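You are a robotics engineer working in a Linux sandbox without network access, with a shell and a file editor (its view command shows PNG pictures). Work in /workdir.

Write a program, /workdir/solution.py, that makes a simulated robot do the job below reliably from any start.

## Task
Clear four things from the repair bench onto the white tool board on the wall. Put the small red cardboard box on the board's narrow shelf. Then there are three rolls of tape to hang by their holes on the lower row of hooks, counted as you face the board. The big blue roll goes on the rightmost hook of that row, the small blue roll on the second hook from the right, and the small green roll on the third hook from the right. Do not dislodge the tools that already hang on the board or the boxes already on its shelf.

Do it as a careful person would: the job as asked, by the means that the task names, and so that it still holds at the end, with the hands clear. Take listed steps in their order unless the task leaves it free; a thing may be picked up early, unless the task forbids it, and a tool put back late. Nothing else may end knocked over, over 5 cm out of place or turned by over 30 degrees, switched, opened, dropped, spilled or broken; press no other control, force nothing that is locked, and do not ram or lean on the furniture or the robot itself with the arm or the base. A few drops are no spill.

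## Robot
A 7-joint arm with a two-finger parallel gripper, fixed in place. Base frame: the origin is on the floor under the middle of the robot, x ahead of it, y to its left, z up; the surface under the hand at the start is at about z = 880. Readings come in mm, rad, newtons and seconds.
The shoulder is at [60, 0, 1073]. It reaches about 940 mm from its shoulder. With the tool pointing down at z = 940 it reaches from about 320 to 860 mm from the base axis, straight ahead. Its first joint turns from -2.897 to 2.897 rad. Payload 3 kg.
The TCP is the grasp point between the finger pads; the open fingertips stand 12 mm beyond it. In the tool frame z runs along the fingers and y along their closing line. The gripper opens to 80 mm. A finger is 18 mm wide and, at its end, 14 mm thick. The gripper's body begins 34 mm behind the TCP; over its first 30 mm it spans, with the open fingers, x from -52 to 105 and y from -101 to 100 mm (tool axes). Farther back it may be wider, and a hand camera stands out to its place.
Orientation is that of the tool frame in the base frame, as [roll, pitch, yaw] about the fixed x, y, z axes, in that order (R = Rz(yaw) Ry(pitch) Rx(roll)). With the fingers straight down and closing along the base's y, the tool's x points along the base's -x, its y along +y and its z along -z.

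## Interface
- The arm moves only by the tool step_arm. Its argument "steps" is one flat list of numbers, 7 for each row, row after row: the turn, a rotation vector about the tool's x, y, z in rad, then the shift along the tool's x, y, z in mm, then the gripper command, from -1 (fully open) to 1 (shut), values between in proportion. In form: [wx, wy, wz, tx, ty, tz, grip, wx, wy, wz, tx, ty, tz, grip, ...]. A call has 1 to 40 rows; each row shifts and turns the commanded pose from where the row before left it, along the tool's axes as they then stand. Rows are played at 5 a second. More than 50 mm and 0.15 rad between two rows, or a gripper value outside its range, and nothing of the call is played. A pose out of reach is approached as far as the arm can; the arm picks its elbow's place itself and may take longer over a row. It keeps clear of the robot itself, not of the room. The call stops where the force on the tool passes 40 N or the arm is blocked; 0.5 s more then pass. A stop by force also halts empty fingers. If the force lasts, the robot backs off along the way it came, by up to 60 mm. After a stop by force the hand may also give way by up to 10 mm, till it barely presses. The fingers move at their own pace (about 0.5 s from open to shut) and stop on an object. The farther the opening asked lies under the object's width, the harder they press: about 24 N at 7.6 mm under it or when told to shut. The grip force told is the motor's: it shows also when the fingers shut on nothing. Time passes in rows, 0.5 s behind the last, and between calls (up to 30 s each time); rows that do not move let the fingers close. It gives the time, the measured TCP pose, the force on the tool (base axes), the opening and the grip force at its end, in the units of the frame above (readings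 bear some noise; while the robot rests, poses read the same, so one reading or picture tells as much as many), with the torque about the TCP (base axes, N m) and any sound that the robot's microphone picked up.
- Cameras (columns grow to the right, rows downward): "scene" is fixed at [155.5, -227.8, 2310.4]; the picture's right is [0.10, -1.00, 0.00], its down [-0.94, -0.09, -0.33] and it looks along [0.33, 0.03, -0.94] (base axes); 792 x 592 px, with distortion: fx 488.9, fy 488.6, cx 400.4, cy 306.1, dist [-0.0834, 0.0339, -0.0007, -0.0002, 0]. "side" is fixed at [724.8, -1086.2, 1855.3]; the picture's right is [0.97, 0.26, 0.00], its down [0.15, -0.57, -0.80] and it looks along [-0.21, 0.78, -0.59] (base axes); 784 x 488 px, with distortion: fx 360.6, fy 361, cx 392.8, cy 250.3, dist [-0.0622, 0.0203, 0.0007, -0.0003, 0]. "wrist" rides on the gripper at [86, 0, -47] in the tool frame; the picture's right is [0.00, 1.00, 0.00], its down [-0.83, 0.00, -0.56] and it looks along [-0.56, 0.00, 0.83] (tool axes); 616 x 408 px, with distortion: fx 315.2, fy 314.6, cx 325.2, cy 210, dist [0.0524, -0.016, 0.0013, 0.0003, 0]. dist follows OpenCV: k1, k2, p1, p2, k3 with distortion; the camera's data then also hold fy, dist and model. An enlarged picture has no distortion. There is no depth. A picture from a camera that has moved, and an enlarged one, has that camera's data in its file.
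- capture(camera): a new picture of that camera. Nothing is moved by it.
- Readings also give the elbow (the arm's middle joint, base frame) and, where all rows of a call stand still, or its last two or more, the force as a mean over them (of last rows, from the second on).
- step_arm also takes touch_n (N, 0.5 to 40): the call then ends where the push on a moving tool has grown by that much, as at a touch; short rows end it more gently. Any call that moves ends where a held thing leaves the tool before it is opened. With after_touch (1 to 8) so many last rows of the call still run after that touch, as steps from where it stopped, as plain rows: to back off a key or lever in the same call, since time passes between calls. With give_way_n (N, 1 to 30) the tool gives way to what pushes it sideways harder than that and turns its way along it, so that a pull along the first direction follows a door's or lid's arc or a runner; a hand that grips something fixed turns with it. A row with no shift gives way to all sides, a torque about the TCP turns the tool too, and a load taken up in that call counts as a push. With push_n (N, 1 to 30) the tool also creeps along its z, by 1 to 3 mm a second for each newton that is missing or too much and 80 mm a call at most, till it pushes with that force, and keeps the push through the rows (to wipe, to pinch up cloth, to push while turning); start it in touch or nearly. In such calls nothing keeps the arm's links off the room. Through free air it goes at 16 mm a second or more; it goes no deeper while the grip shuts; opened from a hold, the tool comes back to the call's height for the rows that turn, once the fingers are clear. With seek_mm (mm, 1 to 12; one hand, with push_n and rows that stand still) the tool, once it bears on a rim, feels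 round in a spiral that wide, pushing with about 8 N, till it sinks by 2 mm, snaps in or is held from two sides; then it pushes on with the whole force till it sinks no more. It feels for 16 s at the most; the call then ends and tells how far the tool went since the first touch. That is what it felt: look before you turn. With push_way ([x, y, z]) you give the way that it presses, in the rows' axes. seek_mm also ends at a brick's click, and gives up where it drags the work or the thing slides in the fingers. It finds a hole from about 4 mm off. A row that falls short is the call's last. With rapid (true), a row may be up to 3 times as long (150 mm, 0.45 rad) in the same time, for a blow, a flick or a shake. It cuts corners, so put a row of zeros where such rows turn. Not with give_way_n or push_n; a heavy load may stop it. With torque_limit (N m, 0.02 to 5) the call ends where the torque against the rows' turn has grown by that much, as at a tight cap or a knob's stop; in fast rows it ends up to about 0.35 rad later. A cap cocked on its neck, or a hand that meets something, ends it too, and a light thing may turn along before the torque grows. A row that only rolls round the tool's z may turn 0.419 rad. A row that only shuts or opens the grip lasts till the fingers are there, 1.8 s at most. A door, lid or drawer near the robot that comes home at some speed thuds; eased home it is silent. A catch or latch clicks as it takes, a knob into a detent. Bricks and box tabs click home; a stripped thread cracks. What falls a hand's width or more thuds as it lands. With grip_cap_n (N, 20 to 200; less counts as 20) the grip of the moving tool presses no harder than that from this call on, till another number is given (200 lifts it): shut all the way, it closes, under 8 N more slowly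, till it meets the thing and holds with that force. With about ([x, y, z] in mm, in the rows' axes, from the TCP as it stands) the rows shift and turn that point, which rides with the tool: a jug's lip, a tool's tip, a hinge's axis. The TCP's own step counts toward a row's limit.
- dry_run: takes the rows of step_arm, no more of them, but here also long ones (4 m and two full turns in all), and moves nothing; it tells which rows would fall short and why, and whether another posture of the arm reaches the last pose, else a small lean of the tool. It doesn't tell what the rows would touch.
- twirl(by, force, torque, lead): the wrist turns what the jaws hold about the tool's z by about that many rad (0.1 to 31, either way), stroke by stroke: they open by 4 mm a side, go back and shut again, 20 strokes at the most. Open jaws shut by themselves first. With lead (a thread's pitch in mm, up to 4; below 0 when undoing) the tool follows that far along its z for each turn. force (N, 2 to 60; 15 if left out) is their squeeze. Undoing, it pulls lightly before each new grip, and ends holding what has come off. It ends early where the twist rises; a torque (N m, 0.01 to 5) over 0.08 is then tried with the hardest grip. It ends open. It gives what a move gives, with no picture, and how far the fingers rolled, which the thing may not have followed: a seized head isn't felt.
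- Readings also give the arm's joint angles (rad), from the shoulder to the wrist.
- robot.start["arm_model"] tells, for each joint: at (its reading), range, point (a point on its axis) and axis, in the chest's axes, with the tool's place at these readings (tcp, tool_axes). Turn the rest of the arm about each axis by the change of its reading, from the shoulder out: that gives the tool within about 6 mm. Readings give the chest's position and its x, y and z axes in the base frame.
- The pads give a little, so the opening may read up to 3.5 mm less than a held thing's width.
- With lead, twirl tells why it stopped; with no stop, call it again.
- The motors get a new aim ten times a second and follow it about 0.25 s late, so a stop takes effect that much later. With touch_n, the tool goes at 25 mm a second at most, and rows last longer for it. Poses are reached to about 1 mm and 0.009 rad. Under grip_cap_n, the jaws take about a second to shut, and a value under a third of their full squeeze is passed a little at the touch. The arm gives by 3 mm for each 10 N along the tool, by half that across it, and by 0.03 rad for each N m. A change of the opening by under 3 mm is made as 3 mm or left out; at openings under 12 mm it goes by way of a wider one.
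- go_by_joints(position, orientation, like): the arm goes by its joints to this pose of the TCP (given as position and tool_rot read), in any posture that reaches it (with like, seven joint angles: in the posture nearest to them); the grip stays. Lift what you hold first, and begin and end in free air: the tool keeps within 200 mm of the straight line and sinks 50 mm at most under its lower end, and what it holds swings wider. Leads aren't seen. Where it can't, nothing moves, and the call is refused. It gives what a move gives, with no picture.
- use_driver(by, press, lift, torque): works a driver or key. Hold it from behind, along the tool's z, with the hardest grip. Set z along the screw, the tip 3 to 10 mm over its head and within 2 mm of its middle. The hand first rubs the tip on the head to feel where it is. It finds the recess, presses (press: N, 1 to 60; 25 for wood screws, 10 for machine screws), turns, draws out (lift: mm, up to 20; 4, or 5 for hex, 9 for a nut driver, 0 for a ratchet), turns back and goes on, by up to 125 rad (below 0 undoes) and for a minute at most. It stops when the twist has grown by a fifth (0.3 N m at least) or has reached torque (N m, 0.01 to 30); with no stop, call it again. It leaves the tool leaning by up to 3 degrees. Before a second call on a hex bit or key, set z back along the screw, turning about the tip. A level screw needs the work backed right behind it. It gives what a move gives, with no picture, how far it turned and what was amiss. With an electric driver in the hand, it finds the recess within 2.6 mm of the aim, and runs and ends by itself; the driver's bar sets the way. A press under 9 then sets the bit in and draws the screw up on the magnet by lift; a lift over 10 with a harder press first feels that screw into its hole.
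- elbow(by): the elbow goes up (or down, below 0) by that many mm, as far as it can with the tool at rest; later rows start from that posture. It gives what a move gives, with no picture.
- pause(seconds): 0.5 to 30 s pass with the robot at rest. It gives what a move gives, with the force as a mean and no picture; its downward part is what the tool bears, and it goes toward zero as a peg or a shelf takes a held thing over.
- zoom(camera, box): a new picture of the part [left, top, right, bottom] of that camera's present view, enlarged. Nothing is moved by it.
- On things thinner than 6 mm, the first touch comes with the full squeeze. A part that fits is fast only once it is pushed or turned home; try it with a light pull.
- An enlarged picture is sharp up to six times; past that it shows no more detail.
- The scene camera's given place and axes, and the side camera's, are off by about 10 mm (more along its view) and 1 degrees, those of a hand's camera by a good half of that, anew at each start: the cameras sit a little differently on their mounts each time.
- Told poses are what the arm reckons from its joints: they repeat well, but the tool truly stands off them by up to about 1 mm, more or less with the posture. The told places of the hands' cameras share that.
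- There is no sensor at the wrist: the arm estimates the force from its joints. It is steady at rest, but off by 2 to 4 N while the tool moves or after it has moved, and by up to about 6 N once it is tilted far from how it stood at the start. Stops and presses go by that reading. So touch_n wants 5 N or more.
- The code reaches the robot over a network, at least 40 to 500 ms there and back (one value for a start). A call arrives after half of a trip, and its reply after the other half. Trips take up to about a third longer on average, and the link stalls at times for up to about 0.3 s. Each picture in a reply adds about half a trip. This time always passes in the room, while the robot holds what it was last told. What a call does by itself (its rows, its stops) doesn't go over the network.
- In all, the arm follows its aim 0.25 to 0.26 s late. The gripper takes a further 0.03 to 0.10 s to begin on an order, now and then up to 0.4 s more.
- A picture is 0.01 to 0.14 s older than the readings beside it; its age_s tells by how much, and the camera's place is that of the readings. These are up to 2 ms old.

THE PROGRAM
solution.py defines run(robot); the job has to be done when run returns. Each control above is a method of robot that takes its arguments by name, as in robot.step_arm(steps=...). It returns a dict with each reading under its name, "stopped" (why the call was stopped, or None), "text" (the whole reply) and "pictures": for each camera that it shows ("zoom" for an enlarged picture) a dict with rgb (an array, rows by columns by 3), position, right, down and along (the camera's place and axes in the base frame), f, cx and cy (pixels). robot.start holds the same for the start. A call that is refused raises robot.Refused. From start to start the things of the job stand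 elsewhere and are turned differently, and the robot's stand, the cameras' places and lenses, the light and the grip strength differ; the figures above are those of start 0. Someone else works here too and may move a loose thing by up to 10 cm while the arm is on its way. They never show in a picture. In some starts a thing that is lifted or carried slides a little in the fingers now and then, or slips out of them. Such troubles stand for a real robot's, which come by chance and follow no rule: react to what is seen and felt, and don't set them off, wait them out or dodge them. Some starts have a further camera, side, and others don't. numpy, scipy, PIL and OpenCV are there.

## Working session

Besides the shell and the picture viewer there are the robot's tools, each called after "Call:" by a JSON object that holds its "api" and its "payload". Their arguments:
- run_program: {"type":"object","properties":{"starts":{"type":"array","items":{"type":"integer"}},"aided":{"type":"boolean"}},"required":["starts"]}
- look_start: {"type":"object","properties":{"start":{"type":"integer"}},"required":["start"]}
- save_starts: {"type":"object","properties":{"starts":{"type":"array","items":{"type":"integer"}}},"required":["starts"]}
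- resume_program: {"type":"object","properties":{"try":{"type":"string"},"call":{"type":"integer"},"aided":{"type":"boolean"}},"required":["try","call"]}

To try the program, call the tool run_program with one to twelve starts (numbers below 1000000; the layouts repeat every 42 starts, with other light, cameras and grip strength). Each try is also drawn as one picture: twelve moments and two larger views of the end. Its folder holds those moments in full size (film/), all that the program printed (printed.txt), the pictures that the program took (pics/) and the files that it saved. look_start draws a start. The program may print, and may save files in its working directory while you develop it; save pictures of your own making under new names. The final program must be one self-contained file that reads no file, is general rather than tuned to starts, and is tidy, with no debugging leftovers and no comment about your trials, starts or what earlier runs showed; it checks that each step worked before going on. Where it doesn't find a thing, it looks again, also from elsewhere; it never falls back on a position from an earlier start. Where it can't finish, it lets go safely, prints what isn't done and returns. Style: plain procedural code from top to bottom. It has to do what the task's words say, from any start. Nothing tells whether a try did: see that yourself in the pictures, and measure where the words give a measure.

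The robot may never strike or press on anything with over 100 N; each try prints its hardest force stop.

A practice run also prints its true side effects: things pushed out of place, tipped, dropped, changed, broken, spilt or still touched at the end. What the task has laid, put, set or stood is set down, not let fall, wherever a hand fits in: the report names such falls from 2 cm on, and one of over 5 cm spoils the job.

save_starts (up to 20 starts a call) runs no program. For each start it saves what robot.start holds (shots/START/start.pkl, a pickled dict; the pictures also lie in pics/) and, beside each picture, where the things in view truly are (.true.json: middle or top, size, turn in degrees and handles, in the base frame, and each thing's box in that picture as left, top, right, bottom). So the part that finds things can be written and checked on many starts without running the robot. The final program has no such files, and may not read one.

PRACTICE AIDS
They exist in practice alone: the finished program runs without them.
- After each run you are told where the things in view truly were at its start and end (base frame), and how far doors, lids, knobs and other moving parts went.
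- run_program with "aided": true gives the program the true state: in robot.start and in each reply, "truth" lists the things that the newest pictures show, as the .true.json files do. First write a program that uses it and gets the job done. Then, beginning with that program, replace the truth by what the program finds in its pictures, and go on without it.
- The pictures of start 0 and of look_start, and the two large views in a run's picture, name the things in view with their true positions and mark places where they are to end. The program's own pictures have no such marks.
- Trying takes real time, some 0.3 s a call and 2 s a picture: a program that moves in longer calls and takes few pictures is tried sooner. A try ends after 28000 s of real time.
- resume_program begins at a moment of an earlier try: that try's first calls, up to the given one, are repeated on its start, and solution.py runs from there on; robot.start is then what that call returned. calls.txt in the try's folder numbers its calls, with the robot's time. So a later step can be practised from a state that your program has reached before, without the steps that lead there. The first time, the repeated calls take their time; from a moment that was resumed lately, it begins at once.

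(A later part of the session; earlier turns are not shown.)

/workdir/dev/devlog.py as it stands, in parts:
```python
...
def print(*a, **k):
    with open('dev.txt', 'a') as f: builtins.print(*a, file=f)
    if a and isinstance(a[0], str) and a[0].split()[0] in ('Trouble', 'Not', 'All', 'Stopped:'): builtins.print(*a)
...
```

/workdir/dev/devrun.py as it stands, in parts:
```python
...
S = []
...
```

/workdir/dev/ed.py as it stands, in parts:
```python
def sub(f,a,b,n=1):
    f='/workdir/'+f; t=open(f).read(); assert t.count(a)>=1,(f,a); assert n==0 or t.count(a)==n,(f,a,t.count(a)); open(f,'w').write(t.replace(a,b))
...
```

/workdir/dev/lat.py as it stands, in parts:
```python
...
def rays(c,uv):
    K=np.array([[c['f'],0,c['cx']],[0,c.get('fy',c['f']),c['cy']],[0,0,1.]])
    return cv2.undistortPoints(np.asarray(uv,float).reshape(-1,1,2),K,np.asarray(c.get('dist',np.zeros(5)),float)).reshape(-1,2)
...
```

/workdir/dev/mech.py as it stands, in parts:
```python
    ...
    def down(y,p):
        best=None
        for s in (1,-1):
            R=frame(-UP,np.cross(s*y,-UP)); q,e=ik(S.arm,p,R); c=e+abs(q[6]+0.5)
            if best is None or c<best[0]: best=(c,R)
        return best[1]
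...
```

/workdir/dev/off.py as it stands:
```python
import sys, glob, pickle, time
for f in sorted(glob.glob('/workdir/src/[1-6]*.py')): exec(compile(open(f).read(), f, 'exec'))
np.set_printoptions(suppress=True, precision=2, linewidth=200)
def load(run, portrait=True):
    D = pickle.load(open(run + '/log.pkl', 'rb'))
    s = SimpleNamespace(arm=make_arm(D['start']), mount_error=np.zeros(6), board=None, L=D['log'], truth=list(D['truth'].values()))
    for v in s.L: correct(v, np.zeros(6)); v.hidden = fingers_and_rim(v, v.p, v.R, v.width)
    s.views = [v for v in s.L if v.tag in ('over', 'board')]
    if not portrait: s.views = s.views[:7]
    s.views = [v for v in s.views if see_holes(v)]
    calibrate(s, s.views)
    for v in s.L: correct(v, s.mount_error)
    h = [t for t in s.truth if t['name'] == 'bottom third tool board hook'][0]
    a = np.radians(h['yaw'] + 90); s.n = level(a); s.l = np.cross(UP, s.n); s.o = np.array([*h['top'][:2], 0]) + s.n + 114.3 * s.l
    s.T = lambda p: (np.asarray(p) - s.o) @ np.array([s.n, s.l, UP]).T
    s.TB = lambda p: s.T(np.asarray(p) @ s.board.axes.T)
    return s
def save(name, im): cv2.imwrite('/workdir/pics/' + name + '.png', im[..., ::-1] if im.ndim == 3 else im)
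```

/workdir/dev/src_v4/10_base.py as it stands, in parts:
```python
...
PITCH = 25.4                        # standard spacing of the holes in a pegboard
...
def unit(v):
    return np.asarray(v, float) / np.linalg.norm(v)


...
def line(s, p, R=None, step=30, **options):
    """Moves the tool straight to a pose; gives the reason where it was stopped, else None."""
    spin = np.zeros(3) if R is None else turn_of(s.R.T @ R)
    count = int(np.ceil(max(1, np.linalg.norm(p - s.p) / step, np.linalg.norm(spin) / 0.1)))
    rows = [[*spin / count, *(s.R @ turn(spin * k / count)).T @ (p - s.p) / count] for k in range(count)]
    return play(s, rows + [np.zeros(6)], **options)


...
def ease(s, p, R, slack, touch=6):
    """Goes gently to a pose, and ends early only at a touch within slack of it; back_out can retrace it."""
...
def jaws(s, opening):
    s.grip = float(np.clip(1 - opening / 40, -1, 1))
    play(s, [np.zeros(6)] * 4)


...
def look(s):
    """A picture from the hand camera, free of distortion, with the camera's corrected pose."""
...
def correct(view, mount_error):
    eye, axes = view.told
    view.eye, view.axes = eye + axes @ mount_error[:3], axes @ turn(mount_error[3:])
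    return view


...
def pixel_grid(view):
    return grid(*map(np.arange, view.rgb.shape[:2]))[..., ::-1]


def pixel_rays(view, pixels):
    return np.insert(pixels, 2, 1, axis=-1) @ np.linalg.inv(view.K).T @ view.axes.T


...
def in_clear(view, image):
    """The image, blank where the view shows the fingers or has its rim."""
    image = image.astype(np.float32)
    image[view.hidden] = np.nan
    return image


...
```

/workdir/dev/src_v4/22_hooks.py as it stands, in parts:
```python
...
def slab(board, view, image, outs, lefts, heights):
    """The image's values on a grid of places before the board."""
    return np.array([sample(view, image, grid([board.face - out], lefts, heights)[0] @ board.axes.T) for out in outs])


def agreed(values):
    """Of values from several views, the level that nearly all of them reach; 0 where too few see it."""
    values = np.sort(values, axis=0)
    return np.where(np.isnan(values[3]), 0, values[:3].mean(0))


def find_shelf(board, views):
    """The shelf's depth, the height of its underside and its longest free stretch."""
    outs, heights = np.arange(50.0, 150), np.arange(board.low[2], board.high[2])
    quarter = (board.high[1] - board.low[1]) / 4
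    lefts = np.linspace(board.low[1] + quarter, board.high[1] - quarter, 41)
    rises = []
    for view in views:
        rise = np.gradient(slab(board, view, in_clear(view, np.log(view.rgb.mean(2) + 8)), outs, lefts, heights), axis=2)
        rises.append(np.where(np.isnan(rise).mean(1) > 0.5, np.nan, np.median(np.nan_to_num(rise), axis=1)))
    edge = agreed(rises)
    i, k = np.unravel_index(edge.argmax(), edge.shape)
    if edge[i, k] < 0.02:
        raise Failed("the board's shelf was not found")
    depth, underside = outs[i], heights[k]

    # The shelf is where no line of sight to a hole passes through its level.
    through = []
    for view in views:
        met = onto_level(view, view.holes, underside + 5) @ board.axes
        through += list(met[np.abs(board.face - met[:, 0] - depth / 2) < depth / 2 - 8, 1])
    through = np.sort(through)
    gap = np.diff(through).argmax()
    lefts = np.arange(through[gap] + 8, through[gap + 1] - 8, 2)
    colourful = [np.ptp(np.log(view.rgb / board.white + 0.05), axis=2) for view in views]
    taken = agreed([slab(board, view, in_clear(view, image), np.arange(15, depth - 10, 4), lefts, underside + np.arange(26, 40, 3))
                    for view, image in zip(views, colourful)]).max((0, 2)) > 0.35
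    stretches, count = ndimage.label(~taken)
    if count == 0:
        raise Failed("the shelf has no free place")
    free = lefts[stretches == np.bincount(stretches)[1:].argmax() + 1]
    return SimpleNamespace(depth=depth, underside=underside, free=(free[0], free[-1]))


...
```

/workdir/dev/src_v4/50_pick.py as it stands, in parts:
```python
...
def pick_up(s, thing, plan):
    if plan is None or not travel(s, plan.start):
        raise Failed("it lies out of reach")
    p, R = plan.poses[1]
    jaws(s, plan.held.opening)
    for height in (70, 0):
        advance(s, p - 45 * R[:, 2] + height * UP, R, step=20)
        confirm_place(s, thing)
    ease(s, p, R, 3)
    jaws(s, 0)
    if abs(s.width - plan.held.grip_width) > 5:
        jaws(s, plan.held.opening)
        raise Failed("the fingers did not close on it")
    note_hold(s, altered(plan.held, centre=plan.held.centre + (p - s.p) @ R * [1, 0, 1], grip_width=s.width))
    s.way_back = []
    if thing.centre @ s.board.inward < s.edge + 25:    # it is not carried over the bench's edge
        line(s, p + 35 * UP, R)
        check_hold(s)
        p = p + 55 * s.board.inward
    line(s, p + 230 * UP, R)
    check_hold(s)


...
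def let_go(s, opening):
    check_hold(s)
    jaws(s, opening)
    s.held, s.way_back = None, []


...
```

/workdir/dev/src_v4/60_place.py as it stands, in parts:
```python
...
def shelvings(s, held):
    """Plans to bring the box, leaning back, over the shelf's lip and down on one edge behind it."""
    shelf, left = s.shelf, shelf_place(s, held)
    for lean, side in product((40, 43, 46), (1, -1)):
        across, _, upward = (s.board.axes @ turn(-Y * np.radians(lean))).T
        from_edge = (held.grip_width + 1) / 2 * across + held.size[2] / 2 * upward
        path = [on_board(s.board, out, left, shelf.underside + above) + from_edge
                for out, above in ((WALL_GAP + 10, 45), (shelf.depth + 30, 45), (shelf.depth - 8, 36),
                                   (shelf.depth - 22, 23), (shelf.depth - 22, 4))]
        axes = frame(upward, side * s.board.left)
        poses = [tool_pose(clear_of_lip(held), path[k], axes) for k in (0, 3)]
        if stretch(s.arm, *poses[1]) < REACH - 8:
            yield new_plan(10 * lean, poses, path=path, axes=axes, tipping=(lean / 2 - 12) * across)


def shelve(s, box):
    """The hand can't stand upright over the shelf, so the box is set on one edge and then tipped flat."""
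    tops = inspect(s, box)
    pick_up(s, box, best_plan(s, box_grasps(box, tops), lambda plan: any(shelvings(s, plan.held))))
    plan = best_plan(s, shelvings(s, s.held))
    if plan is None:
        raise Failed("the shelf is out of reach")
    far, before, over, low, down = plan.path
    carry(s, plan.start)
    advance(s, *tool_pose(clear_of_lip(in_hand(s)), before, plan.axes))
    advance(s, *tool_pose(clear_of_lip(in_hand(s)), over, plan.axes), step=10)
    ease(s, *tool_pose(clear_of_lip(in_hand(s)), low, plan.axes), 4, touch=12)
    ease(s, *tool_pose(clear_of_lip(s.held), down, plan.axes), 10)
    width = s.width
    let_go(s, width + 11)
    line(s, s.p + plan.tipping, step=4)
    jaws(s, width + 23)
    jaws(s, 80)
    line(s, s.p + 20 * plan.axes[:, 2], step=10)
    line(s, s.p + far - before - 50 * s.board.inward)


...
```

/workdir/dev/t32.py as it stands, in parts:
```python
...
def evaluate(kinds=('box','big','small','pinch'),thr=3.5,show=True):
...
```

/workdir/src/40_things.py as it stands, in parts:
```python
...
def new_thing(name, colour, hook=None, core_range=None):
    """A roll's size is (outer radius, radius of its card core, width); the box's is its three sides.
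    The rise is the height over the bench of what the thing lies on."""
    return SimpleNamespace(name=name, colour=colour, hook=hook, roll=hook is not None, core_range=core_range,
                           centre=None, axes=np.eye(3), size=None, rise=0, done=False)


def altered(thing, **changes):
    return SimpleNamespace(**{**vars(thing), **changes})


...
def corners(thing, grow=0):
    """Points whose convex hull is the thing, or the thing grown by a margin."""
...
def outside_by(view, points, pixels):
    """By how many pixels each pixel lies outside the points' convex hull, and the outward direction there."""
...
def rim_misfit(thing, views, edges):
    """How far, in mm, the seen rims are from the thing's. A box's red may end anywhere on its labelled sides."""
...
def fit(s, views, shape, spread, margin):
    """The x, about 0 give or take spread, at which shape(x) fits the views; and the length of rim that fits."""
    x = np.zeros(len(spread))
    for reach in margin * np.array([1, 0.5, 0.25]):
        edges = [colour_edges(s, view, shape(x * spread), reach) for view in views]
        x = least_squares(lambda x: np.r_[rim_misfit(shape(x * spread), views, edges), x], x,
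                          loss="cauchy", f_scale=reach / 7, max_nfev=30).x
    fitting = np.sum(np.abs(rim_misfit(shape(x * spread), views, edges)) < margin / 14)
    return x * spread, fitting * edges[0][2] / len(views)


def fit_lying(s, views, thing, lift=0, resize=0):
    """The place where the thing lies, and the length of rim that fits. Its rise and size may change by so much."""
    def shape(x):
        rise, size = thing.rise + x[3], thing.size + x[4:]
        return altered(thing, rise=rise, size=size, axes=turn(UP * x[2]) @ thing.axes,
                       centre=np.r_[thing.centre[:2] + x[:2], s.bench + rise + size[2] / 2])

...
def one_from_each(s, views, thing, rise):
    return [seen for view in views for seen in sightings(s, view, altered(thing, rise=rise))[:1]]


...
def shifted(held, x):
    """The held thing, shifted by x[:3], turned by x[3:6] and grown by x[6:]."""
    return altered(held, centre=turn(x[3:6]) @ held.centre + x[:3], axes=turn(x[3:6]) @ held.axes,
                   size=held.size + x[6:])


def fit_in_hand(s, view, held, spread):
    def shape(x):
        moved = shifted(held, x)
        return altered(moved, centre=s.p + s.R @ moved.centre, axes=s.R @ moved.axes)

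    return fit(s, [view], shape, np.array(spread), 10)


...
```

View /workdir/runs/023_start26/film.png

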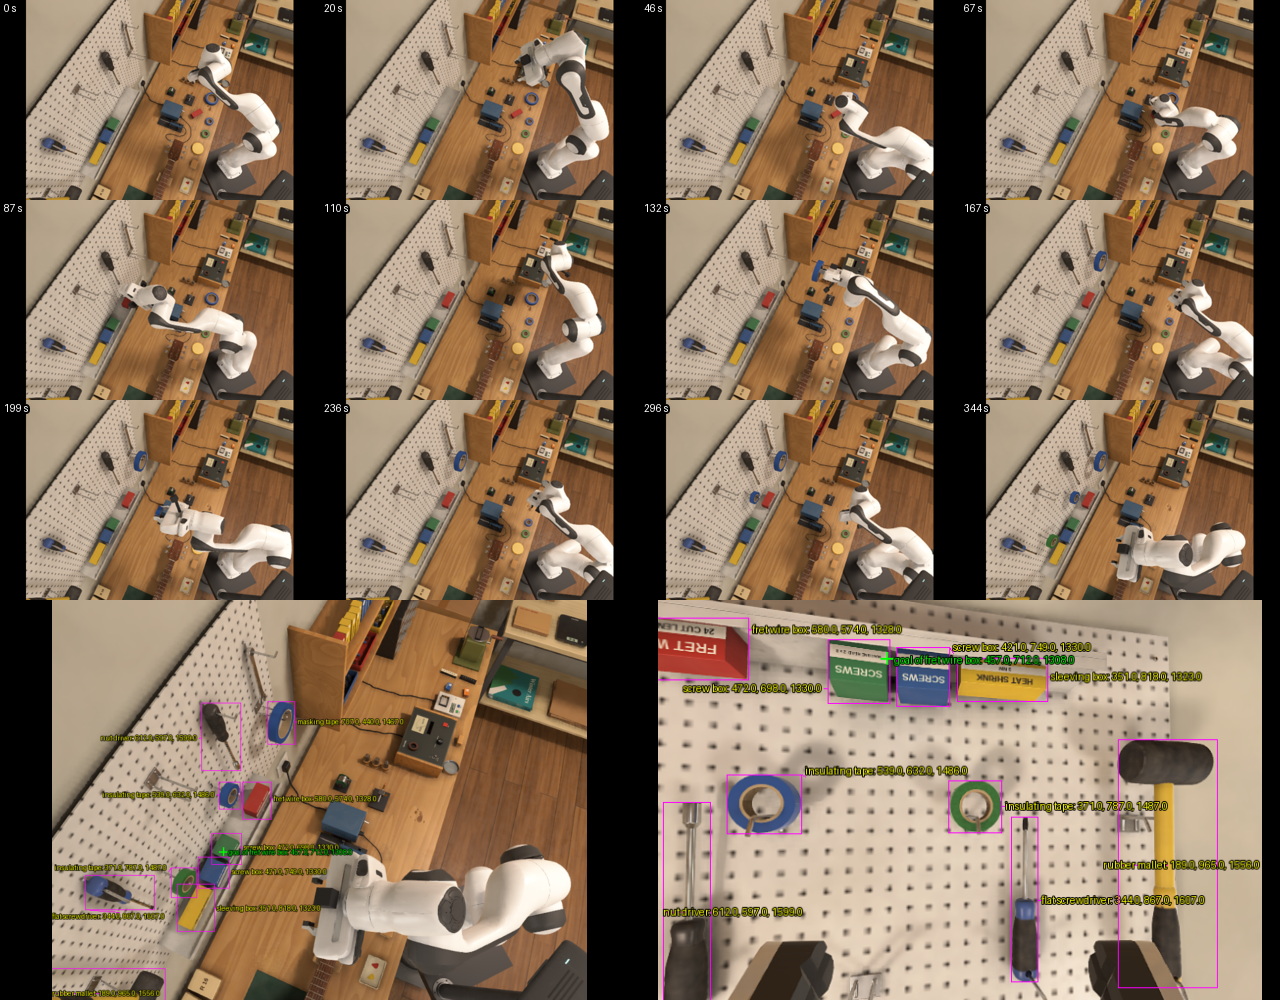

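```bash
cd /workdir; python dev/hand.py runs/023_start26 45,46,47,57,58,59 3
```

```text
[45, 46, 47, 57, 58, 59]
```

View /workdir/pics/m0.png

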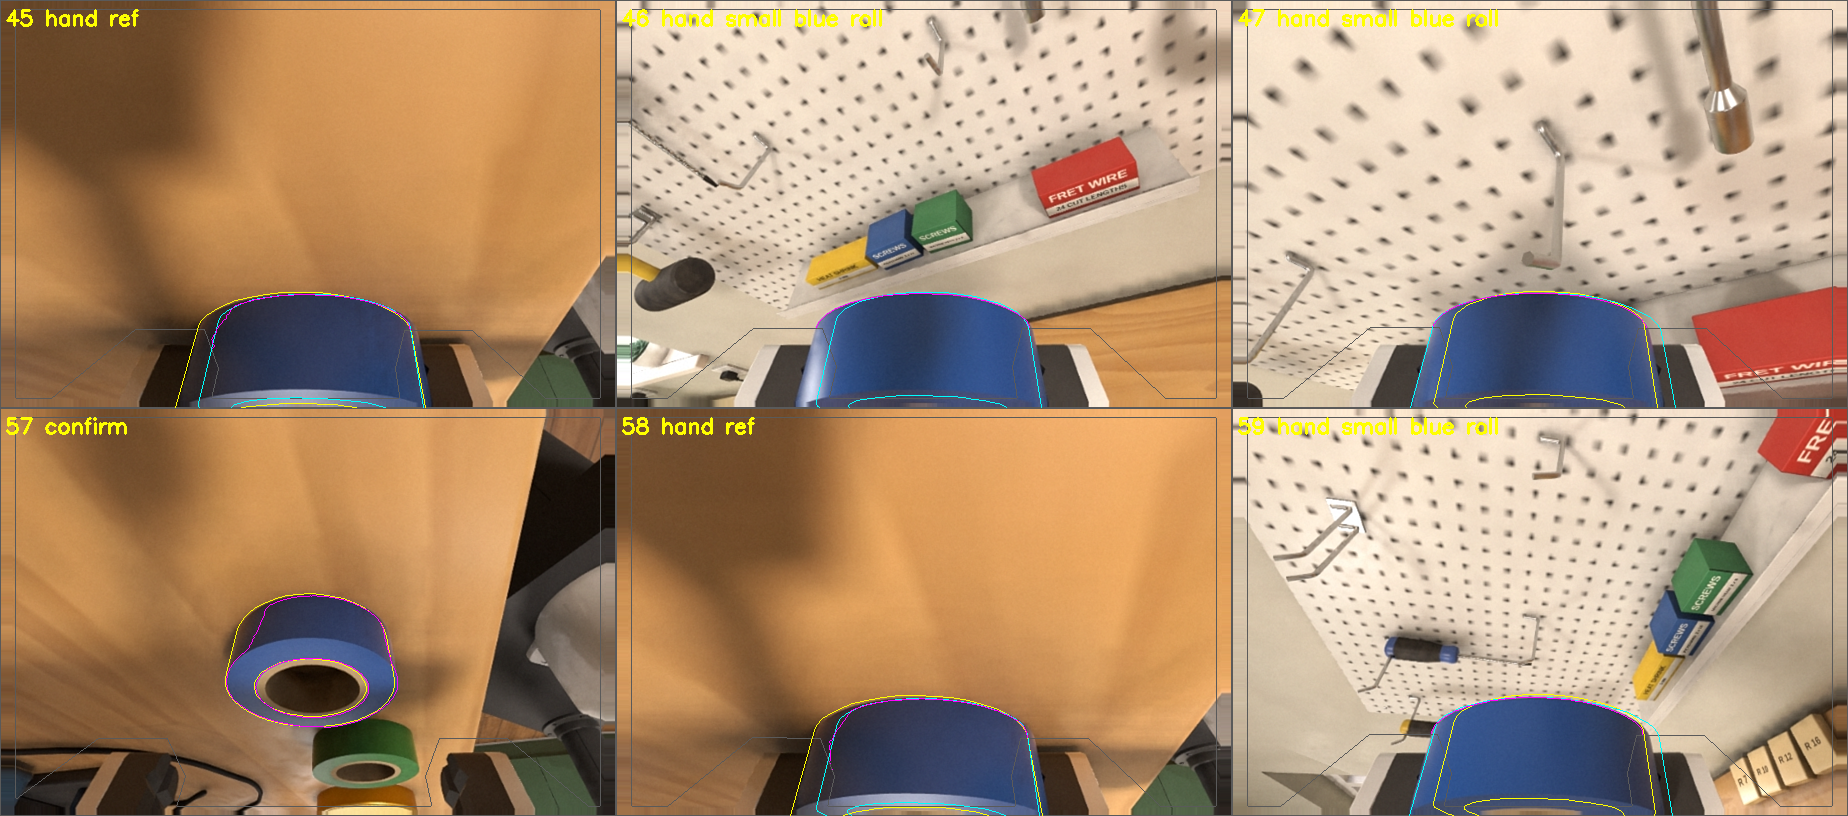

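```bash
cd /workdir; cat > dev/t34.py <<'E'
# adds unaided sequences with a pseudo truth (no slide) where pictures showed none
exec(open('/workdir/dev/off.py').read())
seqs=pickle.load(open('dev/hands.pkl','rb'))
seqs=[q for q in seqs if not q['run'].startswith('023')]
for run,refs in (('runs/023_start26',(45,58)),):
    D=pickle.load(open(run+'/log.pkl','rb')); L=D['log']; S=D['s']; s=dict(board=S['board'],mount_place=S['mount_place'])
    for r in refs:
        h=L[r].before; ws=[]
        for k in range(r,len(L)):
            v=L[k]
            if not v.tag.startswith('hand'): break
            ax=v.R@h.axes[:,2]
            t=dict(centre=v.p+v.R@h.centre,tilt=np.degrees(np.arccos(abs(ax[2]))))
            ws.append(SimpleNamespace(rgb=v.rgb,K=v.K,eye=v.eye,axes=v.axes,hidden=v.hidden,p=v.p,R=v.R,width=v.width,t=t,k=k,run=run[5:]))
        seqs.append(dict(run=run[5:],s=s,held=h,ref=ws[0],views=ws[1:4])); print(len(ws))
# cache masks to speed things up
for q in seqs:
    s=SimpleNamespace(**q['s'])
    for w in [q['ref']]+q['views']:
        if not hasattr(w,'mask'): w.mask=np.packbits(colour_mask(s,w,q['held'].colour))
pickle.dump(seqs,open('dev/hands.pkl','wb'))
E
python dev/t34.py
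cat > dev/t35.py <<'E'
import sys
arg=sys.argv[1:]; sys.argv=sys.argv[:1]
exec(open('/workdir/dev/t32.py').read())
D0=dict(flank=1.1,sx=0.5,sz=0.5,thr=2.5,ref=1,sw=0.05,zmin=-99)
P={}
colour_mask=lambda s,v,c: np.unpackbits(v.mask).reshape(v.rgb.shape[:2])>0
def fit(s, views, shape, spread, margin):
    x = np.zeros(len(spread))
    for reach in margin * np.array([1, 0.5, 0.25]):
        edges = [colour_edges(s, view, shape(x * spread), reach) for view in views]
        def misfit(x):
            r=rim_misfit(shape(x * spread), views, edges)*7/reach
            return np.r_[reach/7*np.sign(r)*np.sqrt(np.log1p(r*r)), x]
        x = least_squares(misfit, x, max_nfev=30).x
    fitting = np.sum(np.abs(rim_misfit(shape(x * spread), views, edges)) < margin / 14)
    return x * spread, fitting * edges[0][2] / len(views)
_ce=colour_edges
def colour_edges(s,view,thing,margin):
    o,c,sc=_ce(s,view,thing,margin)
    if thing.roll and len(o):
        n=outside_by(view,corners(thing),o)[1]; o=o[np.abs(n[:,0])<P['flank']]
    return o,c,sc
def note_hold(s, held):
    x, s.held_rim = fit_in_hand(s, look(s), held, P['ref']*np.array([1] * 3 + [0.02] * 3 + [1] * 3))
    s.held, s.held_look = held, shifted(held, x)
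def in_hand(s):
    x, rim = fit_in_hand(s, look(s), s.held_look, [P['sx'], 0, P['sz'], 0, 0 if s.held.roll else P['sw'], 0, 0, 0, 0])
    slide = shifted(s.held, x).centre - s.held.centre
    plain = np.linalg.norm(np.cross(slide, unit(s.held.centre - s.mount_place))) > P['thr'] or abs(x[4]) > 0.1
    if plain and rim > 0.5 * s.held_rim and np.linalg.norm(slide) < 25 and slide[2]>P['zmin']:
        s.held, s.held_look = shifted(s.held, x), shifted(s.held_look, x)
    return s.held
for v in eval(arg[0]):
    P.update(D0); P.update(v); print(v,flush=True); evaluate(eval(arg[1]),show=len(arg)>2)
E
(python dev/t35.py "[dict(sx=2,sz=2),dict(),dict(sx=1,sz=1),dict(sx=1,sz=1,ref=0.3),dict(sx=0.5,sz=1,ref=0.3),dict(sx=1,sz=1,ref=0.15)]" "('small',)" > /tmp/a.txt &
python dev/t35.py "[dict(flank=.5,sx=2,sz=2),dict(flank=.5),dict(flank=.5,sx=1,sz=1),dict(flank=.5,sx=1,sz=1,ref=0.3),dict(flank=.5,sx=1,sz=1.5,ref=0.3,thr=0),dict(flank=.35,sx=1,sz=1.5,ref=0.3,thr=0)]" "('small',)" > /tmp/b.txt; wait); cat /tmp/a.txt /tmp/b.txt
```

```text
5
4
{'sx': 2, 'sz': 2}
small 254 rms [1.28 1.24] p95 3.3 max 5.8 >4: 7 tilt p95 1.0 max 4.9
{}
small 254 rms [1.66 2.34] p95 5.0 max 14.2 >4: 21 tilt p95 1.0 max 4.9
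{'sx': 1, 'sz': 1}
small 254 rms [1.31 1.27] p95 3.5 max 5.8 >4: 8 tilt p95 1.0 max 4.9
{'sx': 1, 'sz': 1, 'ref': 0.3}
small 254 rms [1.29 1.23] p95 3.4 max 5.8 >4: 10 tilt p95 1.0 max 4.9
{'sx': 0.5, 'sz': 1, 'ref': 0.3}
small 254 rms [1.5  1.26] p95 3.8 max 10.5 >4: 11 tilt p95 1.0 max 4.9
{'sx': 1, 'sz': 1, 'ref': 0.15}
small 254 rms [1.38 1.34] p95 3.6 max 7.8 >4: 9 tilt p95 1.0 max 4.9
{'flank': 0.5, 'sx': 2, 'sz': 2}
small 254 rms [1.29 1.2 ] p95 3.5 max 5.8 >4: 7 tilt p95 1.0 max 4.9
{'flank': 0.5}
small 254 rms [1.96 2.66] p95 6.2 max 15.6 >4: 20 tilt p95 1.0 max 4.9
{'flank': 0.5, 'sx': 1, 'sz': 1}
small 254 rms [1.32 1.31] p95 3.7 max 5.8 >4: 12 tilt p95 1.0 max 4.9
{'flank': 0.5, 'sx': 1, 'sz': 1, 'ref': 0.3}
small 254 rms [1.45 1.34] p95 3.9 max 10.5 >4: 12 tilt p95 1.0 max 4.9
{'flank': 0.5, 'sx': 1, 'sz': 1.5, 'ref': 0.3, 'thr': 0}
small 254 rms [1.09 1.14] p95 2.8 max 5.1 >4: 2 tilt p95 1.0 max 4.9
{'flank': 0.35, 'sx': 1, 'sz': 1.5, 'ref': 0.3, 'thr': 0}
small 254 rms [1.15 1.16] p95 2.9 max 5.9 >4: 5 tilt p95 1.0 max 4.9
```

```bash
cd /workdir; python - <<'E'
t=open('dev/t35.py').read()
t=t.replace("colour_mask=lambda s,v,c: np.unpackbits(v.mask).reshape(v.rgb.shape[:2])>0\n","""def colour_mask(s,v,c):
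    m=np.unpackbits(v.mask).reshape(v.rgb.shape[:2])>0
    if P.get('bad'):
        rng=np.random.default_rng(v.k*1000+int(v.run.split('start')[1]))
        lab=ndimage.label(m)[0]; ids=lab[280:,230:390]; ids=ids[ids>0]
        if len(ids):
            own=lab==np.bincount(ids).argmax(); ys,xs=np.nonzero(own); y=np.arange(408)[:,None]; x=np.arange(616)[None]
            top=ys.min()
            for side in (1,-1):
                if rng.random()<0.4:
                    k=rng.uniform(3,18); row=np.nonzero(own[min(top+45,407)])[0]
                    if len(row):
                        e=row.max() if side>0 else row.min()
                        m=m&~(side*(x-(e-side*k+side*0.25*(y-top-45)))>0)
    return m
""")
open('dev/t35.py','w').write(t)
E
(python dev/t35.py "[dict(bad=1,sx=2,sz=2),dict(bad=1,flank=.5,sx=2,sz=2),dict(bad=1,flank=.5,sx=1,sz=1.5,ref=0.3,thr=0),dict(bad=1,flank=.5,sx=1.5,sz=2,ref=0.5,thr=0),dict(flank=.5,sx=1.5,sz=2,ref=0.5,thr=0),dict(bad=1,flank=.4,sx=1.5,sz=2,ref=0.5,thr=0)]" "('small',)" > /tmp/a.txt &
python dev/t35.py "[dict(sx=2,sz=2),dict(flank=.5,sx=1.5,sz=2,ref=0.5,thr=0),dict(sx=1.5,sz=2,ref=0.5,thr=0),dict(flank=.5,sx=1.5,sz=2,ref=0.5,thr=1.5)]" "('box','big','pinch')" > /tmp/b.txt; wait); cat /tmp/a.txt /tmp/b.txt
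```

```text
{'bad': 1, 'sx': 2, 'sz': 2}
small 254 rms [1.24 1.24] p95 3.4 max 5.8 >4: 7 tilt p95 1.0 max 4.9
{'bad': 1, 'flank': 0.5, 'sx': 2, 'sz': 2}
small 254 rms [1.29 1.2 ] p95 3.5 max 5.8 >4: 7 tilt p95 1.0 max 4.9
{'bad': 1, 'flank': 0.5, 'sx': 1, 'sz': 1.5, 'ref': 0.3, 'thr': 0}
small 254 rms [1.09 1.14] p95 2.8 max 5.1 >4: 2 tilt p95 1.0 max 4.9
{'bad': 1, 'flank': 0.5, 'sx': 1.5, 'sz': 2, 'ref': 0.5, 'thr': 0}
small 254 rms [1.11 1.15] p95 2.8 max 4.4 >4: 2 tilt p95 1.0 max 4.9
{'flank': 0.5, 'sx': 1.5, 'sz': 2, 'ref': 0.5, 'thr': 0}
small 254 rms [1.11 1.15] p95 2.8 max 4.4 >4: 2 tilt p95 1.0 max 4.9
{'bad': 1, 'flank': 0.4, 'sx': 1.5, 'sz': 2, 'ref': 0.5, 'thr': 0}
small 254 rms [1.1  1.13] p95 2.8 max 4.5 >4: 1 tilt p95 1.0 max 4.9
{'sx': 2, 'sz': 2}
box 124 rms [0.7  1.43] p95 3.2 max 4.3 >4: 1 tilt p95 10.1 max 10.1
big 146 rms [0.62 0.78] p95 1.7 max 2.6 >4: 0 tilt p95 0.8 max 1.0
pinch 61 rms [1.99 1.68] p95 5.6 max 7.2 >4: 9 tilt p95 1.4 max 1.8
{'flank': 0.5, 'sx': 1.5, 'sz': 2, 'ref': 0.5, 'thr': 0}
box 124 rms [0.99 1.72] p95 3.6 max 5.2 >4: 4 tilt p95 10.1 max 10.1
big 146 rms [0.63 0.92] p95 2.0 max 2.6 >4: 0 tilt p95 0.8 max 1.0
pinch 61 rms [2.36 1.56] p95 4.6 max 12.0 >4: 6 tilt p95 1.4 max 1.8
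{'sx': 1.5, 'sz': 2, 'ref': 0.5, 'thr': 0}
box 124 rms [0.99 1.72] p95 3.6 max 5.2 >4: 4 tilt p95 10.1 max 10.1
big 146 rms [0.64 0.93] p95 2.0 max 2.6 >4: 0 tilt p95 0.8 max 1.0
pinch 61 rms [1.63 2.37] p95 5.2 max 7.2 >4: 7 tilt p95 1.4 max 1.8
{'flank': 0.5, 'sx': 1.5, 'sz': 2, 'ref': 0.5, 'thr': 1.5}
box 124 rms [0.82 1.6 ] p95 3.9 max 5.2 >4: 6 tilt p95 10.1 max 10.1
big 146 rms [0.62 0.78] p95 1.7 max 2.6 >4: 0 tilt p95 0.8 max 1.0
pinch 61 rms [3.11 1.54] p95 11.5 max 12.0 >4: 6 tilt p95 1.4 max 1.8
```

```bash
cd /workdir; python - <<'E'
t=open('dev/t35.py').read()
t=t.replace("def note_hold(s, held):","""_fih=fit_in_hand
def fit_in_hand(s, view, held, spread):
    view=altered(view)
    if P.get('hide') and held.roll and held.grip_width > held.size[0]:
        aside = np.abs(pixel_rays(view, pixel_grid(view)) @ s.R[:, 1]) * np.linalg.norm(held.centre - s.mount_place)
        view.hidden = view.hidden | (aside > P['hide'] * held.size[0])
    return _fih(s,view,held,spread)
def note_hold(s, held):""")
t=t.replace("    if plain and rim","    if 'norm' in P: plain=np.linalg.norm(slide)>P['norm'] or abs(x[4]) > 0.1\n    if plain and rim")
open('dev/t35.py','w').write(t)
E
(python dev/t35.py "[dict(sx=4,sz=4),dict(hide=.75,sx=2,sz=2,norm=3),dict(hide=.75,sx=2,sz=2,norm=2.5,ref=.5),dict(hide=.65,sx=2,sz=2,norm=2.5,ref=.5),dict(hide=.85,sx=2,sz=2,norm=2.5,ref=.5),dict(hide=.75,sx=4,sz=4,norm=2.5,ref=.5)]" "('small',)" > /tmp/a.txt &
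python dev/t35.py "[dict(sx=2,sz=2,norm=3),dict(sx=2,sz=2,norm=2.5,ref=.5),dict(sx=2,sz=2,norm=4,ref=.5),dict(sx=2,sz=2,ref=.5)]" "('box','big','pinch')" > /tmp/b.txt; wait); cat /tmp/a.txt /tmp/b.txt
```

```text
{'sx': 4, 'sz': 4}
small 254 rms [1.74 1.68] p95 3.5 max 13.6 >4: 11 tilt p95 1.0 max 4.9
{'hide': 0.75, 'sx': 2, 'sz': 2, 'norm': 3}
small 254 rms [1.23 1.33] p95 3.6 max 5.0 >4: 6 tilt p95 1.0 max 4.9
{'hide': 0.75, 'sx': 2, 'sz': 2, 'norm': 2.5, 'ref': 0.5}
small 254 rms [1.25 1.19] p95 3.4 max 5.0 >4: 5 tilt p95 1.0 max 4.9
{'hide': 0.65, 'sx': 2, 'sz': 2, 'norm': 2.5, 'ref': 0.5}
small 254 rms [1.3  1.25] p95 3.5 max 5.9 >4: 8 tilt p95 1.0 max 4.9
{'hide': 0.85, 'sx': 2, 'sz': 2, 'norm': 2.5, 'ref': 0.5}
small 254 rms [1.21 1.16] p95 3.4 max 5.2 >4: 4 tilt p95 1.0 max 4.9
{'hide': 0.75, 'sx': 4, 'sz': 4, 'norm': 2.5, 'ref': 0.5}
small 254 rms [1.25 1.2 ] p95 3.4 max 5.1 >4: 5 tilt p95 1.0 max 4.9
{'sx': 2, 'sz': 2, 'norm': 3}
box 124 rms [0.85 1.71] p95 4.1 max 5.4 >4: 8 tilt p95 10.1 max 10.1
big 146 rms [0.62 0.78] p95 1.7 max 2.6 >4: 0 tilt p95 0.8 max 1.0
pinch 61 rms [2.33 1.85] p95 6.4 max 7.2 >4: 10 tilt p95 1.4 max 1.8
{'sx': 2, 'sz': 2, 'norm': 2.5, 'ref': 0.5}
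box 124 rms [0.93 1.67] p95 4.1 max 5.2 >4: 7 tilt p95 10.1 max 10.1
big 146 rms [0.62 0.78] p95 1.7 max 2.6 >4: 0 tilt p95 0.8 max 1.0
pinch 61 rms [1.76 1.89] p95 4.6 max 7.0 >4: 4 tilt p95 1.4 max 1.8
{'sx': 2, 'sz': 2, 'norm': 4, 'ref': 0.5}
box 124 rms [0.76 1.53] p95 3.6 max 4.4 >4: 3 tilt p95 10.1 max 10.1
big 146 rms [0.62 0.94] p95 1.9 max 3.9 >4: 0 tilt p95 0.8 max 1.0
pinch 61 rms [1.98 1.81] p95 6.5 max 7.0 >4: 7 tilt p95 1.4 max 1.8
{'sx': 2, 'sz': 2, 'ref': 0.5}
box 124 rms [0.76 1.53] p95 3.6 max 4.4 >4: 3 tilt p95 10.1 max 10.1
big 146 rms [0.62 0.94] p95 1.9 max 3.9 >4: 0 tilt p95 0.8 max 1.0
pinch 61 rms [1.98 1.81] p95 6.5 max 7.0 >4: 7 tilt p95 1.4 max 1.8
```

```bash
cd /workdir; for d in runs/01[6-9]_* runs/02*; do [ -f $d/dev.txt ] && echo -n "${d#runs/}: " && grep -o 'bench [0-9.]*' $d/dev.txt | awk '{printf "%.1f ", $2-880} END{print ""}'; done | awk '{s=0;mn=99;mx=-99;for(i=2;i<=NF;i++){if($i<mn)mn=$i;if($i>mx)mx=$i}; if(NF>1) printf "%s %.1f..%.1f | ", $1,mn,mx}'; echo
```

```text
019_start42: -0.3..1.2 | 019_start45: -0.5..1.0 | 019_start46: -0.4..0.6 | 019_start53: -0.1..1.4 | 019_start56: -0.1..1.4 | 019_start59: -0.6..0.9 | 019_start91: 0.0..2.5 | 019_start95: -1.1..0.4 | 020_start42: -0.8..1.2 | 020_start45: -0.5..0.5 | 020_start52: -2.2..-0.2 | 020_start53: -1.1..1.4 | 020_start59: -1.1..0.9 | 020_start91: 0.5..3.0 | 021_start100: 0.0..1.5 | 021_start102: -0.5..0.5 | 021_start86: -0.5..1.0 | 021_start89: 0.0..2.0 | 021_start90: 0.5..1.5 | 021_start93: 0.6..2.1 | 021_start97: -0.5..1.0 | 021_start99: -0.4..1.1 | 022_start128: 0.0..1.5 | 022_start132: 0.1..1.1 | 022_start133: 0.0..2.0 | 022_start134: -0.6..0.9 | 022_start137: -0.9..0.6 | 022_start140: -1.0..0.5 | 022_start143: 0.0..1.5 | 022_start145: -0.5..0.0 | 023_start20: 0.2..0.7 | 023_start21: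 0.3..1.3 | 023_start22: 0.5..1.0 | 023_start23: -1.0..0.5 | 023_start24: 0.0..1.0 | 023_start25: 3.1..5.1 | 023_start26: -0.7..1.3 | 023_start27: -0.4..1.6 | 023_start28: 0.0..1.5 | 023_start29: 1.1..2.6 | 
```

```bash
cd /workdir; cat > dev/t36.py <<'E'
exec(open('/workdir/dev/off.py').read())
for run in sys.argv[1:]:
    D=pickle.load(open('runs/'+run+'/log.pkl','rb')); L=D['log']; S=D['s']
    views=[v for v in L if hasattr(v,'places')]
    s=SimpleNamespace(mount_error=np.zeros(6),board=None)
    print(run,'mount',np.r_[S['mount_error'][:3],np.degrees(S['mount_error'][3:])].round(2),'face %.1f'%S['board'].face,'yaw %.2f'%np.degrees(np.arctan2(*S['board'].inward[1::-1])),'n',[len(v.holes) for v in views])
    b=S['board']; out=[]
    for v in views:
        correct(v,S['mount_error'])
        eye=v.eye@b.axes; rays=pixel_rays(v,v.holes)@b.axes; met=eye+rays*((b.face-eye[0])/rays[:,:1])
        d=((met-b.low)[:,1:]+PITCH/2)%PITCH-PITCH/2
        out.append('%s/%.2f'%(d.mean(0).round(1),d.std(0).mean()))
    print('    ',' '.join(out))
E
python dev/t36.py 023_start25 023_start26 023_start29 020_start91 020_start52 023_start20
```

```text
023_start25 mount [ 4.36  8.16 -0.13 -0.87  0.22 -0.45] face 874.6 yaw 44.74 n [445, 464, 471, 549, 604, 494, 407, 379, 429]
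     [1.2 0.6]/0.56 [ 1.  -0.3]/0.35 [-0.9  0.2]/0.42 [-1.2 -0.8]/0.64 [-0.6  0.2]/0.68 [1.4 1.1]/0.68 [2.5 0. ]/0.49 [ 0.1 -0.1]/0.51 [ 0.1 -2.5]/0.49
023_start26 mount [ 4.84 -5.98  5.07 -0.81  0.29 -0.22] face 875.5 yaw 44.96 n [466, 528, 483, 573, 636, 548, 445, 415, 440]
     [0.2 0.1]/0.29 [ 0.2 -0.4]/0.46 [-0.1  0.1]/0.39 [-0.3 -0.4]/0.42 [-0.4  0.4]/0.52 [0.6 0.4]/0.54 [ 0.1 -0.2]/0.42 [ 0.1 -0.1]/0.44 [ 0.1 -0.1]/0.47
023_start29 mount [-3.32  6.88  0.24 -0.8  -0.01  0.29] face 875.9 yaw 45.06 n [492, 531, 463, 507, 629, 496, 375, 376, 447]
     [-0.3 -0.2]/0.42 [-0.2 -0.2]/0.36 [0.  0.2]/0.55 [0.4 0.1]/0.42 [ 0.1 -0.1]/0.57 [-0.3 -0.2]/0.51 [0.2 0.1]/0.45 [-0.2  0.1]/0.53 [-3.2 -0.8]/0.46
020_start91 mount [11.69  5.18  1.3  -0.01 -0.06  0.22] face 926.8 yaw 45.09 n [476, 491, 491, 566, 585, 500, 442, 429, 425]
     [-0.2  0.1]/0.35 [-0.   0.3]/0.49 [-0.4 -0.4]/0.40 [-0.   0.2]/0.35 [-0.5 -0.4]/0.55 [0.6 0.1]/0.59 [0.2 0. ]/0.35 [ 0.1 -0.1]/0.50 [ 0.5 -1.2]/0.41
020_start52 mount [ 1.2   0.13 -9.15 -0.23  0.19  0.45] face 877.6 yaw 0.07 n [454, 497, 474, 526, 614, 522, 401, 376, 443]
     [-0.1  0.3]/0.41 [-0.   0.2]/0.38 [ 0.3 -0.2]/0.50 [0.9 0.7]/0.56 [-0.3  0.1]/0.77 [-1.1 -0.4]/0.56 [-0.1 -0.3]/0.40 [ 0.  -0.2]/0.48 [-0.1 -0. ]/0.46
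023_start20 mount [ 5.    2.41 -4.55 -0.05 -0.51  0.36] face 875.9 yaw 44.96 n [512, 566, 485, 509, 638, 522, 387, 386, 448]
     [-0.3 -0.2]/0.32 [-0.1  0. ]/0.35 [0.6 0.3]/0.46 [0.2 0. ]/0.36 [ 0.5 -0.1]/0.41 [-0.6 -0.4]/0.44 [-0.3  0. ]/0.41 [-0.6  0.3]/0.41 [ 0.  -0.1]/0.45
```

```bash
cd /workdir; for d in runs/019_* runs/02*; do awk -v d=${d#runs/} '/^the red box/{on=1} /^the big/{on=0} on&&/let go/{lg=1;next} on&&lg&&/line off|stop:/{print d, $0}' $d/dev.txt | cut -c1-150; done
```

```text
019_start46    line off [ 0.3  0.3 -3.5] [ 0.7  0.3  0.   1.2  0.1  0.9 -1.7] [-1.7 -0.6  1.2] 
020_start53    line off [ 1.3  1.  -1.9] [ 0.9  0.5  0.   0.8 -0.1  1.  -1.4] [-0.7 -0.5 -2.1] 
020_start59    line off [-3.3 -3.3 -5.5] [ 0.7  0.5  0.   0.9 -0.   1.  -1.6] [-16.1 -15.3 -11.4] 
020_start59    line off [3.2 3.6 3.1] [ 0.7  0.5  0.   0.9 -0.   1.  -1.6] [2.2 0.5 1.7] 
021_start97    line off [-1.2 -1.2 -2.1] [ 0.7  0.3  0.   1.2 -0.   1.  -1.6] [-7.4 -6.4  1. ] 
021_start97    line off [ 1.6  1.7 -1.3] [ 0.7  0.3  0.   1.2  0.   1.  -1.6] [-0.2  0.7 -2.1] 
022_start137    line off [-1.1 -1.5 -2.6] [ 0.9  0.6  0.1  0.8 -0.2  1.  -1.4] [-4.5 -4.1 -1.6] 
022_start137    line off [ 1.2  2.  -1.5] [ 0.9  0.5  0.1  0.9 -0.2  1.  -1.4] [-1.1  2.  -3.1] 
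022_start140    line off [-3.2 -3.2 -5.1] [ 0.7  0.5  0.   0.9 -0.   1.  -1.6] [-16.1 -14.4  -9.1] 
022_start140    line off [4.4 4.3 5.5] [ 0.7  0.5  0.   0.9 -0.   1.  -1.6] [ 0.1  0.2 -1.1] 
023_start22    line off [ 2.   0.8 -1.7] [ 0.   0.2 -0.   1.3  0.   0.9 -1.6] [-0.5  0.4  1.7] 
023_start24    line off [-1.1 -1.3 -1.9] [ 0.7  0.3  0.   1.2  0.1  0.9 -1.7] [-5.3 -5.6  1. ] 
023_start24    line off [ 2.   1.4 -0.6] [ 0.7  0.3  0.   1.2  0.1  1.  -1.7] [-1.8 -1.2 -0.1] 
023_start27    line off [-2.9 -3.3 -4.6] [ 0.7  0.5  0.   0.9 -0.   1.  -1.6] [-16.9 -15.5 -11.9] 
023_start27    line off [2.5 3.1 3.6] [ 0.7  0.5  0.   1.  -0.   1.  -1.6] [0.2 1.2 0.4] 
```

```bash
cd /workdir; cp -r src dev/src_v5; python - <<'E'
exec(open('/workdir/dev/ed.py').read())
f='src/40_things.py'
sub(f,'''def fit(s, views, shape, spread, margin):''','''def tempered(misfits, scale):
    """The misfits, with those far beyond the scale toned down."""
    return scale * np.sign(misfits) * np.sqrt(np.log1p((misfits / scale) ** 2))


def fit(s, views, shape, spread, margin):''')
sub(f,'''        x = least_squares(lambda x: np.r_[rim_misfit(shape(x * spread), views, edges), x], x,
                          loss="cauchy", f_scale=reach / 7, max_nfev=30).x
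''','''        x = least_squares(lambda x: np.r_[tempered(rim_misfit(shape(x * spread), views, edges), reach / 7), x],
                          x, max_nfev=30).x
''')
sub(f,'''    return fit(s, [view], shape, np.array(spread), 10)
''','''    if held.roll and held.grip_width > held.size[0]:    # held across, its glossy flanks mirror what is near
        aside = np.abs(pixel_rays(view, pixel_grid(view)) @ s.R[:, 1]) * np.linalg.norm(held.centre - s.mount_place)
        view = altered(view, hidden=view.hidden | (aside > 0.8 * held.size[0]))
    return fit(s, [view], shape, np.array(spread), 10)
''')
sub(f,"[1] * 3 + [0.02] * 3 + [1] * 3)","[0.5] * 3 + [0.01] * 3 + [0.5] * 3)")
sub(f,'''    slide = shifted(s.held, x).centre - s.held.centre
    plain = np.linalg.norm(np.cross(slide, unit(s.held.centre - s.mount_place))) > 2.5 or abs(x[4]) > 0.1
    if plain and rim > 0.5 * s.held_rim and np.linalg.norm(slide) < 25:
''','''    slide = np.linalg.norm(shifted(s.held, x).centre - s.held.centre)
    if (slide > 2.5 or abs(x[4]) > 0.1) and slide < 25 and rim > 0.5 * s.held_rim:
''')
sub('src/50_pick.py',"    ease(s, p, R, 3)\n","    ease(s, p, R, 5)\n")
f='src/60_place.py'
sub(f,"path=path, axes=axes, tipping=(lean / 2 - 12) * across)","path=path, axes=axes, across=across, tipping=lean / 2 - 12)")
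sub(f,'''    let_go(s, width + 11)
    line(s, s.p + plan.tipping, step=4)
''','''    let_go(s, width + 5)
    line(s, s.p + 4 * plan.across, step=4)
    jaws(s, width + 11)
    line(s, s.p + (plan.tipping - 4) * plan.across, step=4)
''')
f='src/22_hooks.py'
sub(f,'''        rise = np.gradient(slab(board, view, in_clear(view, np.log(view.rgb.mean(2) + 8)), outs, lefts, heights), axis=2)
''','''        brightness = in_clear(view, np.log(view.rgb.mean(2) + 8))
        rise = np.gradient(slab(board, view, brightness, outs, lefts, heights), axis=2)
''')
sub(f,'''    colourful = [np.ptp(np.log(view.rgb / board.white + 0.05), axis=2) for view in views]
    taken = agreed([slab(board, view, in_clear(view, image), np.arange(15, depth - 10, 4), lefts, underside + np.arange(26, 40, 3))
                    for view, image in zip(views, colourful)]).max((0, 2)) > 0.35
''','''    colourful = [in_clear(view, np.ptp(np.log(view.rgb / board.white + 0.05), axis=2)) for view in views]
    taken = agreed([slab(board, view, image, np.arange(15, depth - 10, 4), lefts, underside + np.arange(26, 40, 3))
                    for view, image in zip(views, colourful)]).max((0, 2)) > 0.35
''')
E
./build.sh; awk 'length>120{print FILENAME": "FNR": "length}' src/*.py
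cat > dev/t37.py <<'E'
# replays the logged inspections and confirmations with the present source
exec(open('/workdir/dev/off.py').read())
new=dict(fit=fit)
old={}; exec(open('dev/src_v5/10_base.py').read()+open('dev/src_v5/30_bench.py').read()+open('dev/src_v5/40_things.py').read(),old)
things=[new_thing("box","red"),new_thing("big","blue",0,(30,60)),new_thing("sb","blue",1,(12,30)),new_thing("sg","green",2,(12,30))]
for run in sys.argv[1:]:
    D=pickle.load(open('runs/'+run+'/log.pkl','rb')); L=D['log']; s=SimpleNamespace(**D['s']); out=[]
    for k,v in enumerate(L):
        if v.tag=='confirm':
            a,ra=fit_lying(s,[v],v.thing); b,rb=old['fit_lying'](s,[v],v.thing)
            if np.linalg.norm(a.centre-b.centre)>0.5 or abs(ra-rb)>10: out.append('conf %d %s %s %.0f %.0f'%(k,(a.centre-v.thing.centre).round(1),(b.centre-v.thing.centre).round(1),ra,rb))
            if L[k-1].tag=='inspect':
                views=L[k-5:k]; th=v.thing; found=one_from_each(s,views,th,0)
                if not found: continue
                sl=min(found,key=lambda x:x.size[1]); a,ra=fit_lying(s,views,sl,resize=10); b,rb=old['fit_lying'](s,views,sl,resize=10)
                out.append('%.1f/%.1f/%.0f'%(np.linalg.norm(a.centre-b.centre),np.abs(a.size-b.size).max(),ra-rb))
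    print(run,' '.join(out),flush=True)
E
(python dev/t37.py 023_start20 023_start23 023_start24 023_start25 023_start26 023_start27 022_start128 022_start134 020_start91 > /tmp/a.txt & python dev/t32.py go | grep -v '^ ' | head -4; wait); cat /tmp/a.txt
```

```text
1426 solution.py
box 124 rms [0.93 1.67] p95 4.1 max 5.2 >4: 7 tilt p95 10.1 max 10.1
big 146 rms [0.62 0.78] p95 1.7 max 2.6 >4: 0 tilt p95 0.8 max 1.0
small 254 rms [1.21 1.17] p95 3.4 max 5.1 >4: 4 tilt p95 1.0 max 4.9
pinch 61 rms [1.76 1.89] p95 4.6 max 7.0 >4: 4 tilt p95 1.4 max 1.8
023_start20 0.0/0.0/-0 0.0/0.0/-0 0.0/0.0/-1 0.0/0.0/0
023_start23 0.0/0.0/0 0.0/0.0/0 0.0/0.0/1 0.0/0.0/0 0.0/0.0/1
023_start24 0.0/0.0/0 0.0/0.0/0 conf 32 [20.8 -7.3 -0.5] [28.2 -1.4 -0.5] 11 12 0.0/0.0/0 0.0/0.0/1 0.0/0.0/0
023_start25 0.0/0.0/0 0.0/0.0/0 0.0/0.0/-0 0.0/0.0/0 0.0/0.0/0
023_start26 0.0/0.0/0 0.0/0.0/0 0.0/0.0/0 0.0/0.0/0 0.0/0.0/0
023_start27 0.0/0.0/0 0.0/0.0/0 0.0/0.0/-0 0.0/0.0/-0
022_start128 0.0/0.0/0 0.0/0.0/-0 0.0/0.0/-0 0.0/0.0/-0 0.0/0.0/0 0.0/0.0/-0
022_start134 0.0/0.0/0 0.0/0.0/-0 0.0/0.0/0 0.0/0.0/0 0.0/0.0/-0 0.0/0.0/0Traceback (most recent call last):
  File "/workdir/dev/t37.py", line 10, in <module>
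    a,ra=fit_lying(s,[v],v.thing); b,rb=old['fit_lying'](s,[v],v.thing)
         ~~~~~~~~~^^^^^^^^^^^^^^^
  File "/workdir/src/40_things.py", line 165, in fit_lying
    x, rim = fit(s, views, shape, np.array([10, 10, 0.2, lift, resize, resize, resize]), 20)
             ~~~^^^^^^^^^^^^^^^^^^^^^^^^^^^^^^^^^^^^^^^^^^^^^^^^^^^^^^^^^^^^^^^^^^^^^^^^^^^^
  File "/workdir/src/40_things.py", line 151, in fit
    edges = [colour_edges(s, view, shape(x * spread), reach) for view in views]
                                   ~~~~~^^^^^^^^^^^^
  File "/workdir/src/40_things.py", line 161, in shape
    rise, size = thing.rise + x[3], thing.size + x[4:]
                 ^^^^^^^^^^
AttributeError: 'types.SimpleNamespace' object has no attribute 'rise'
```

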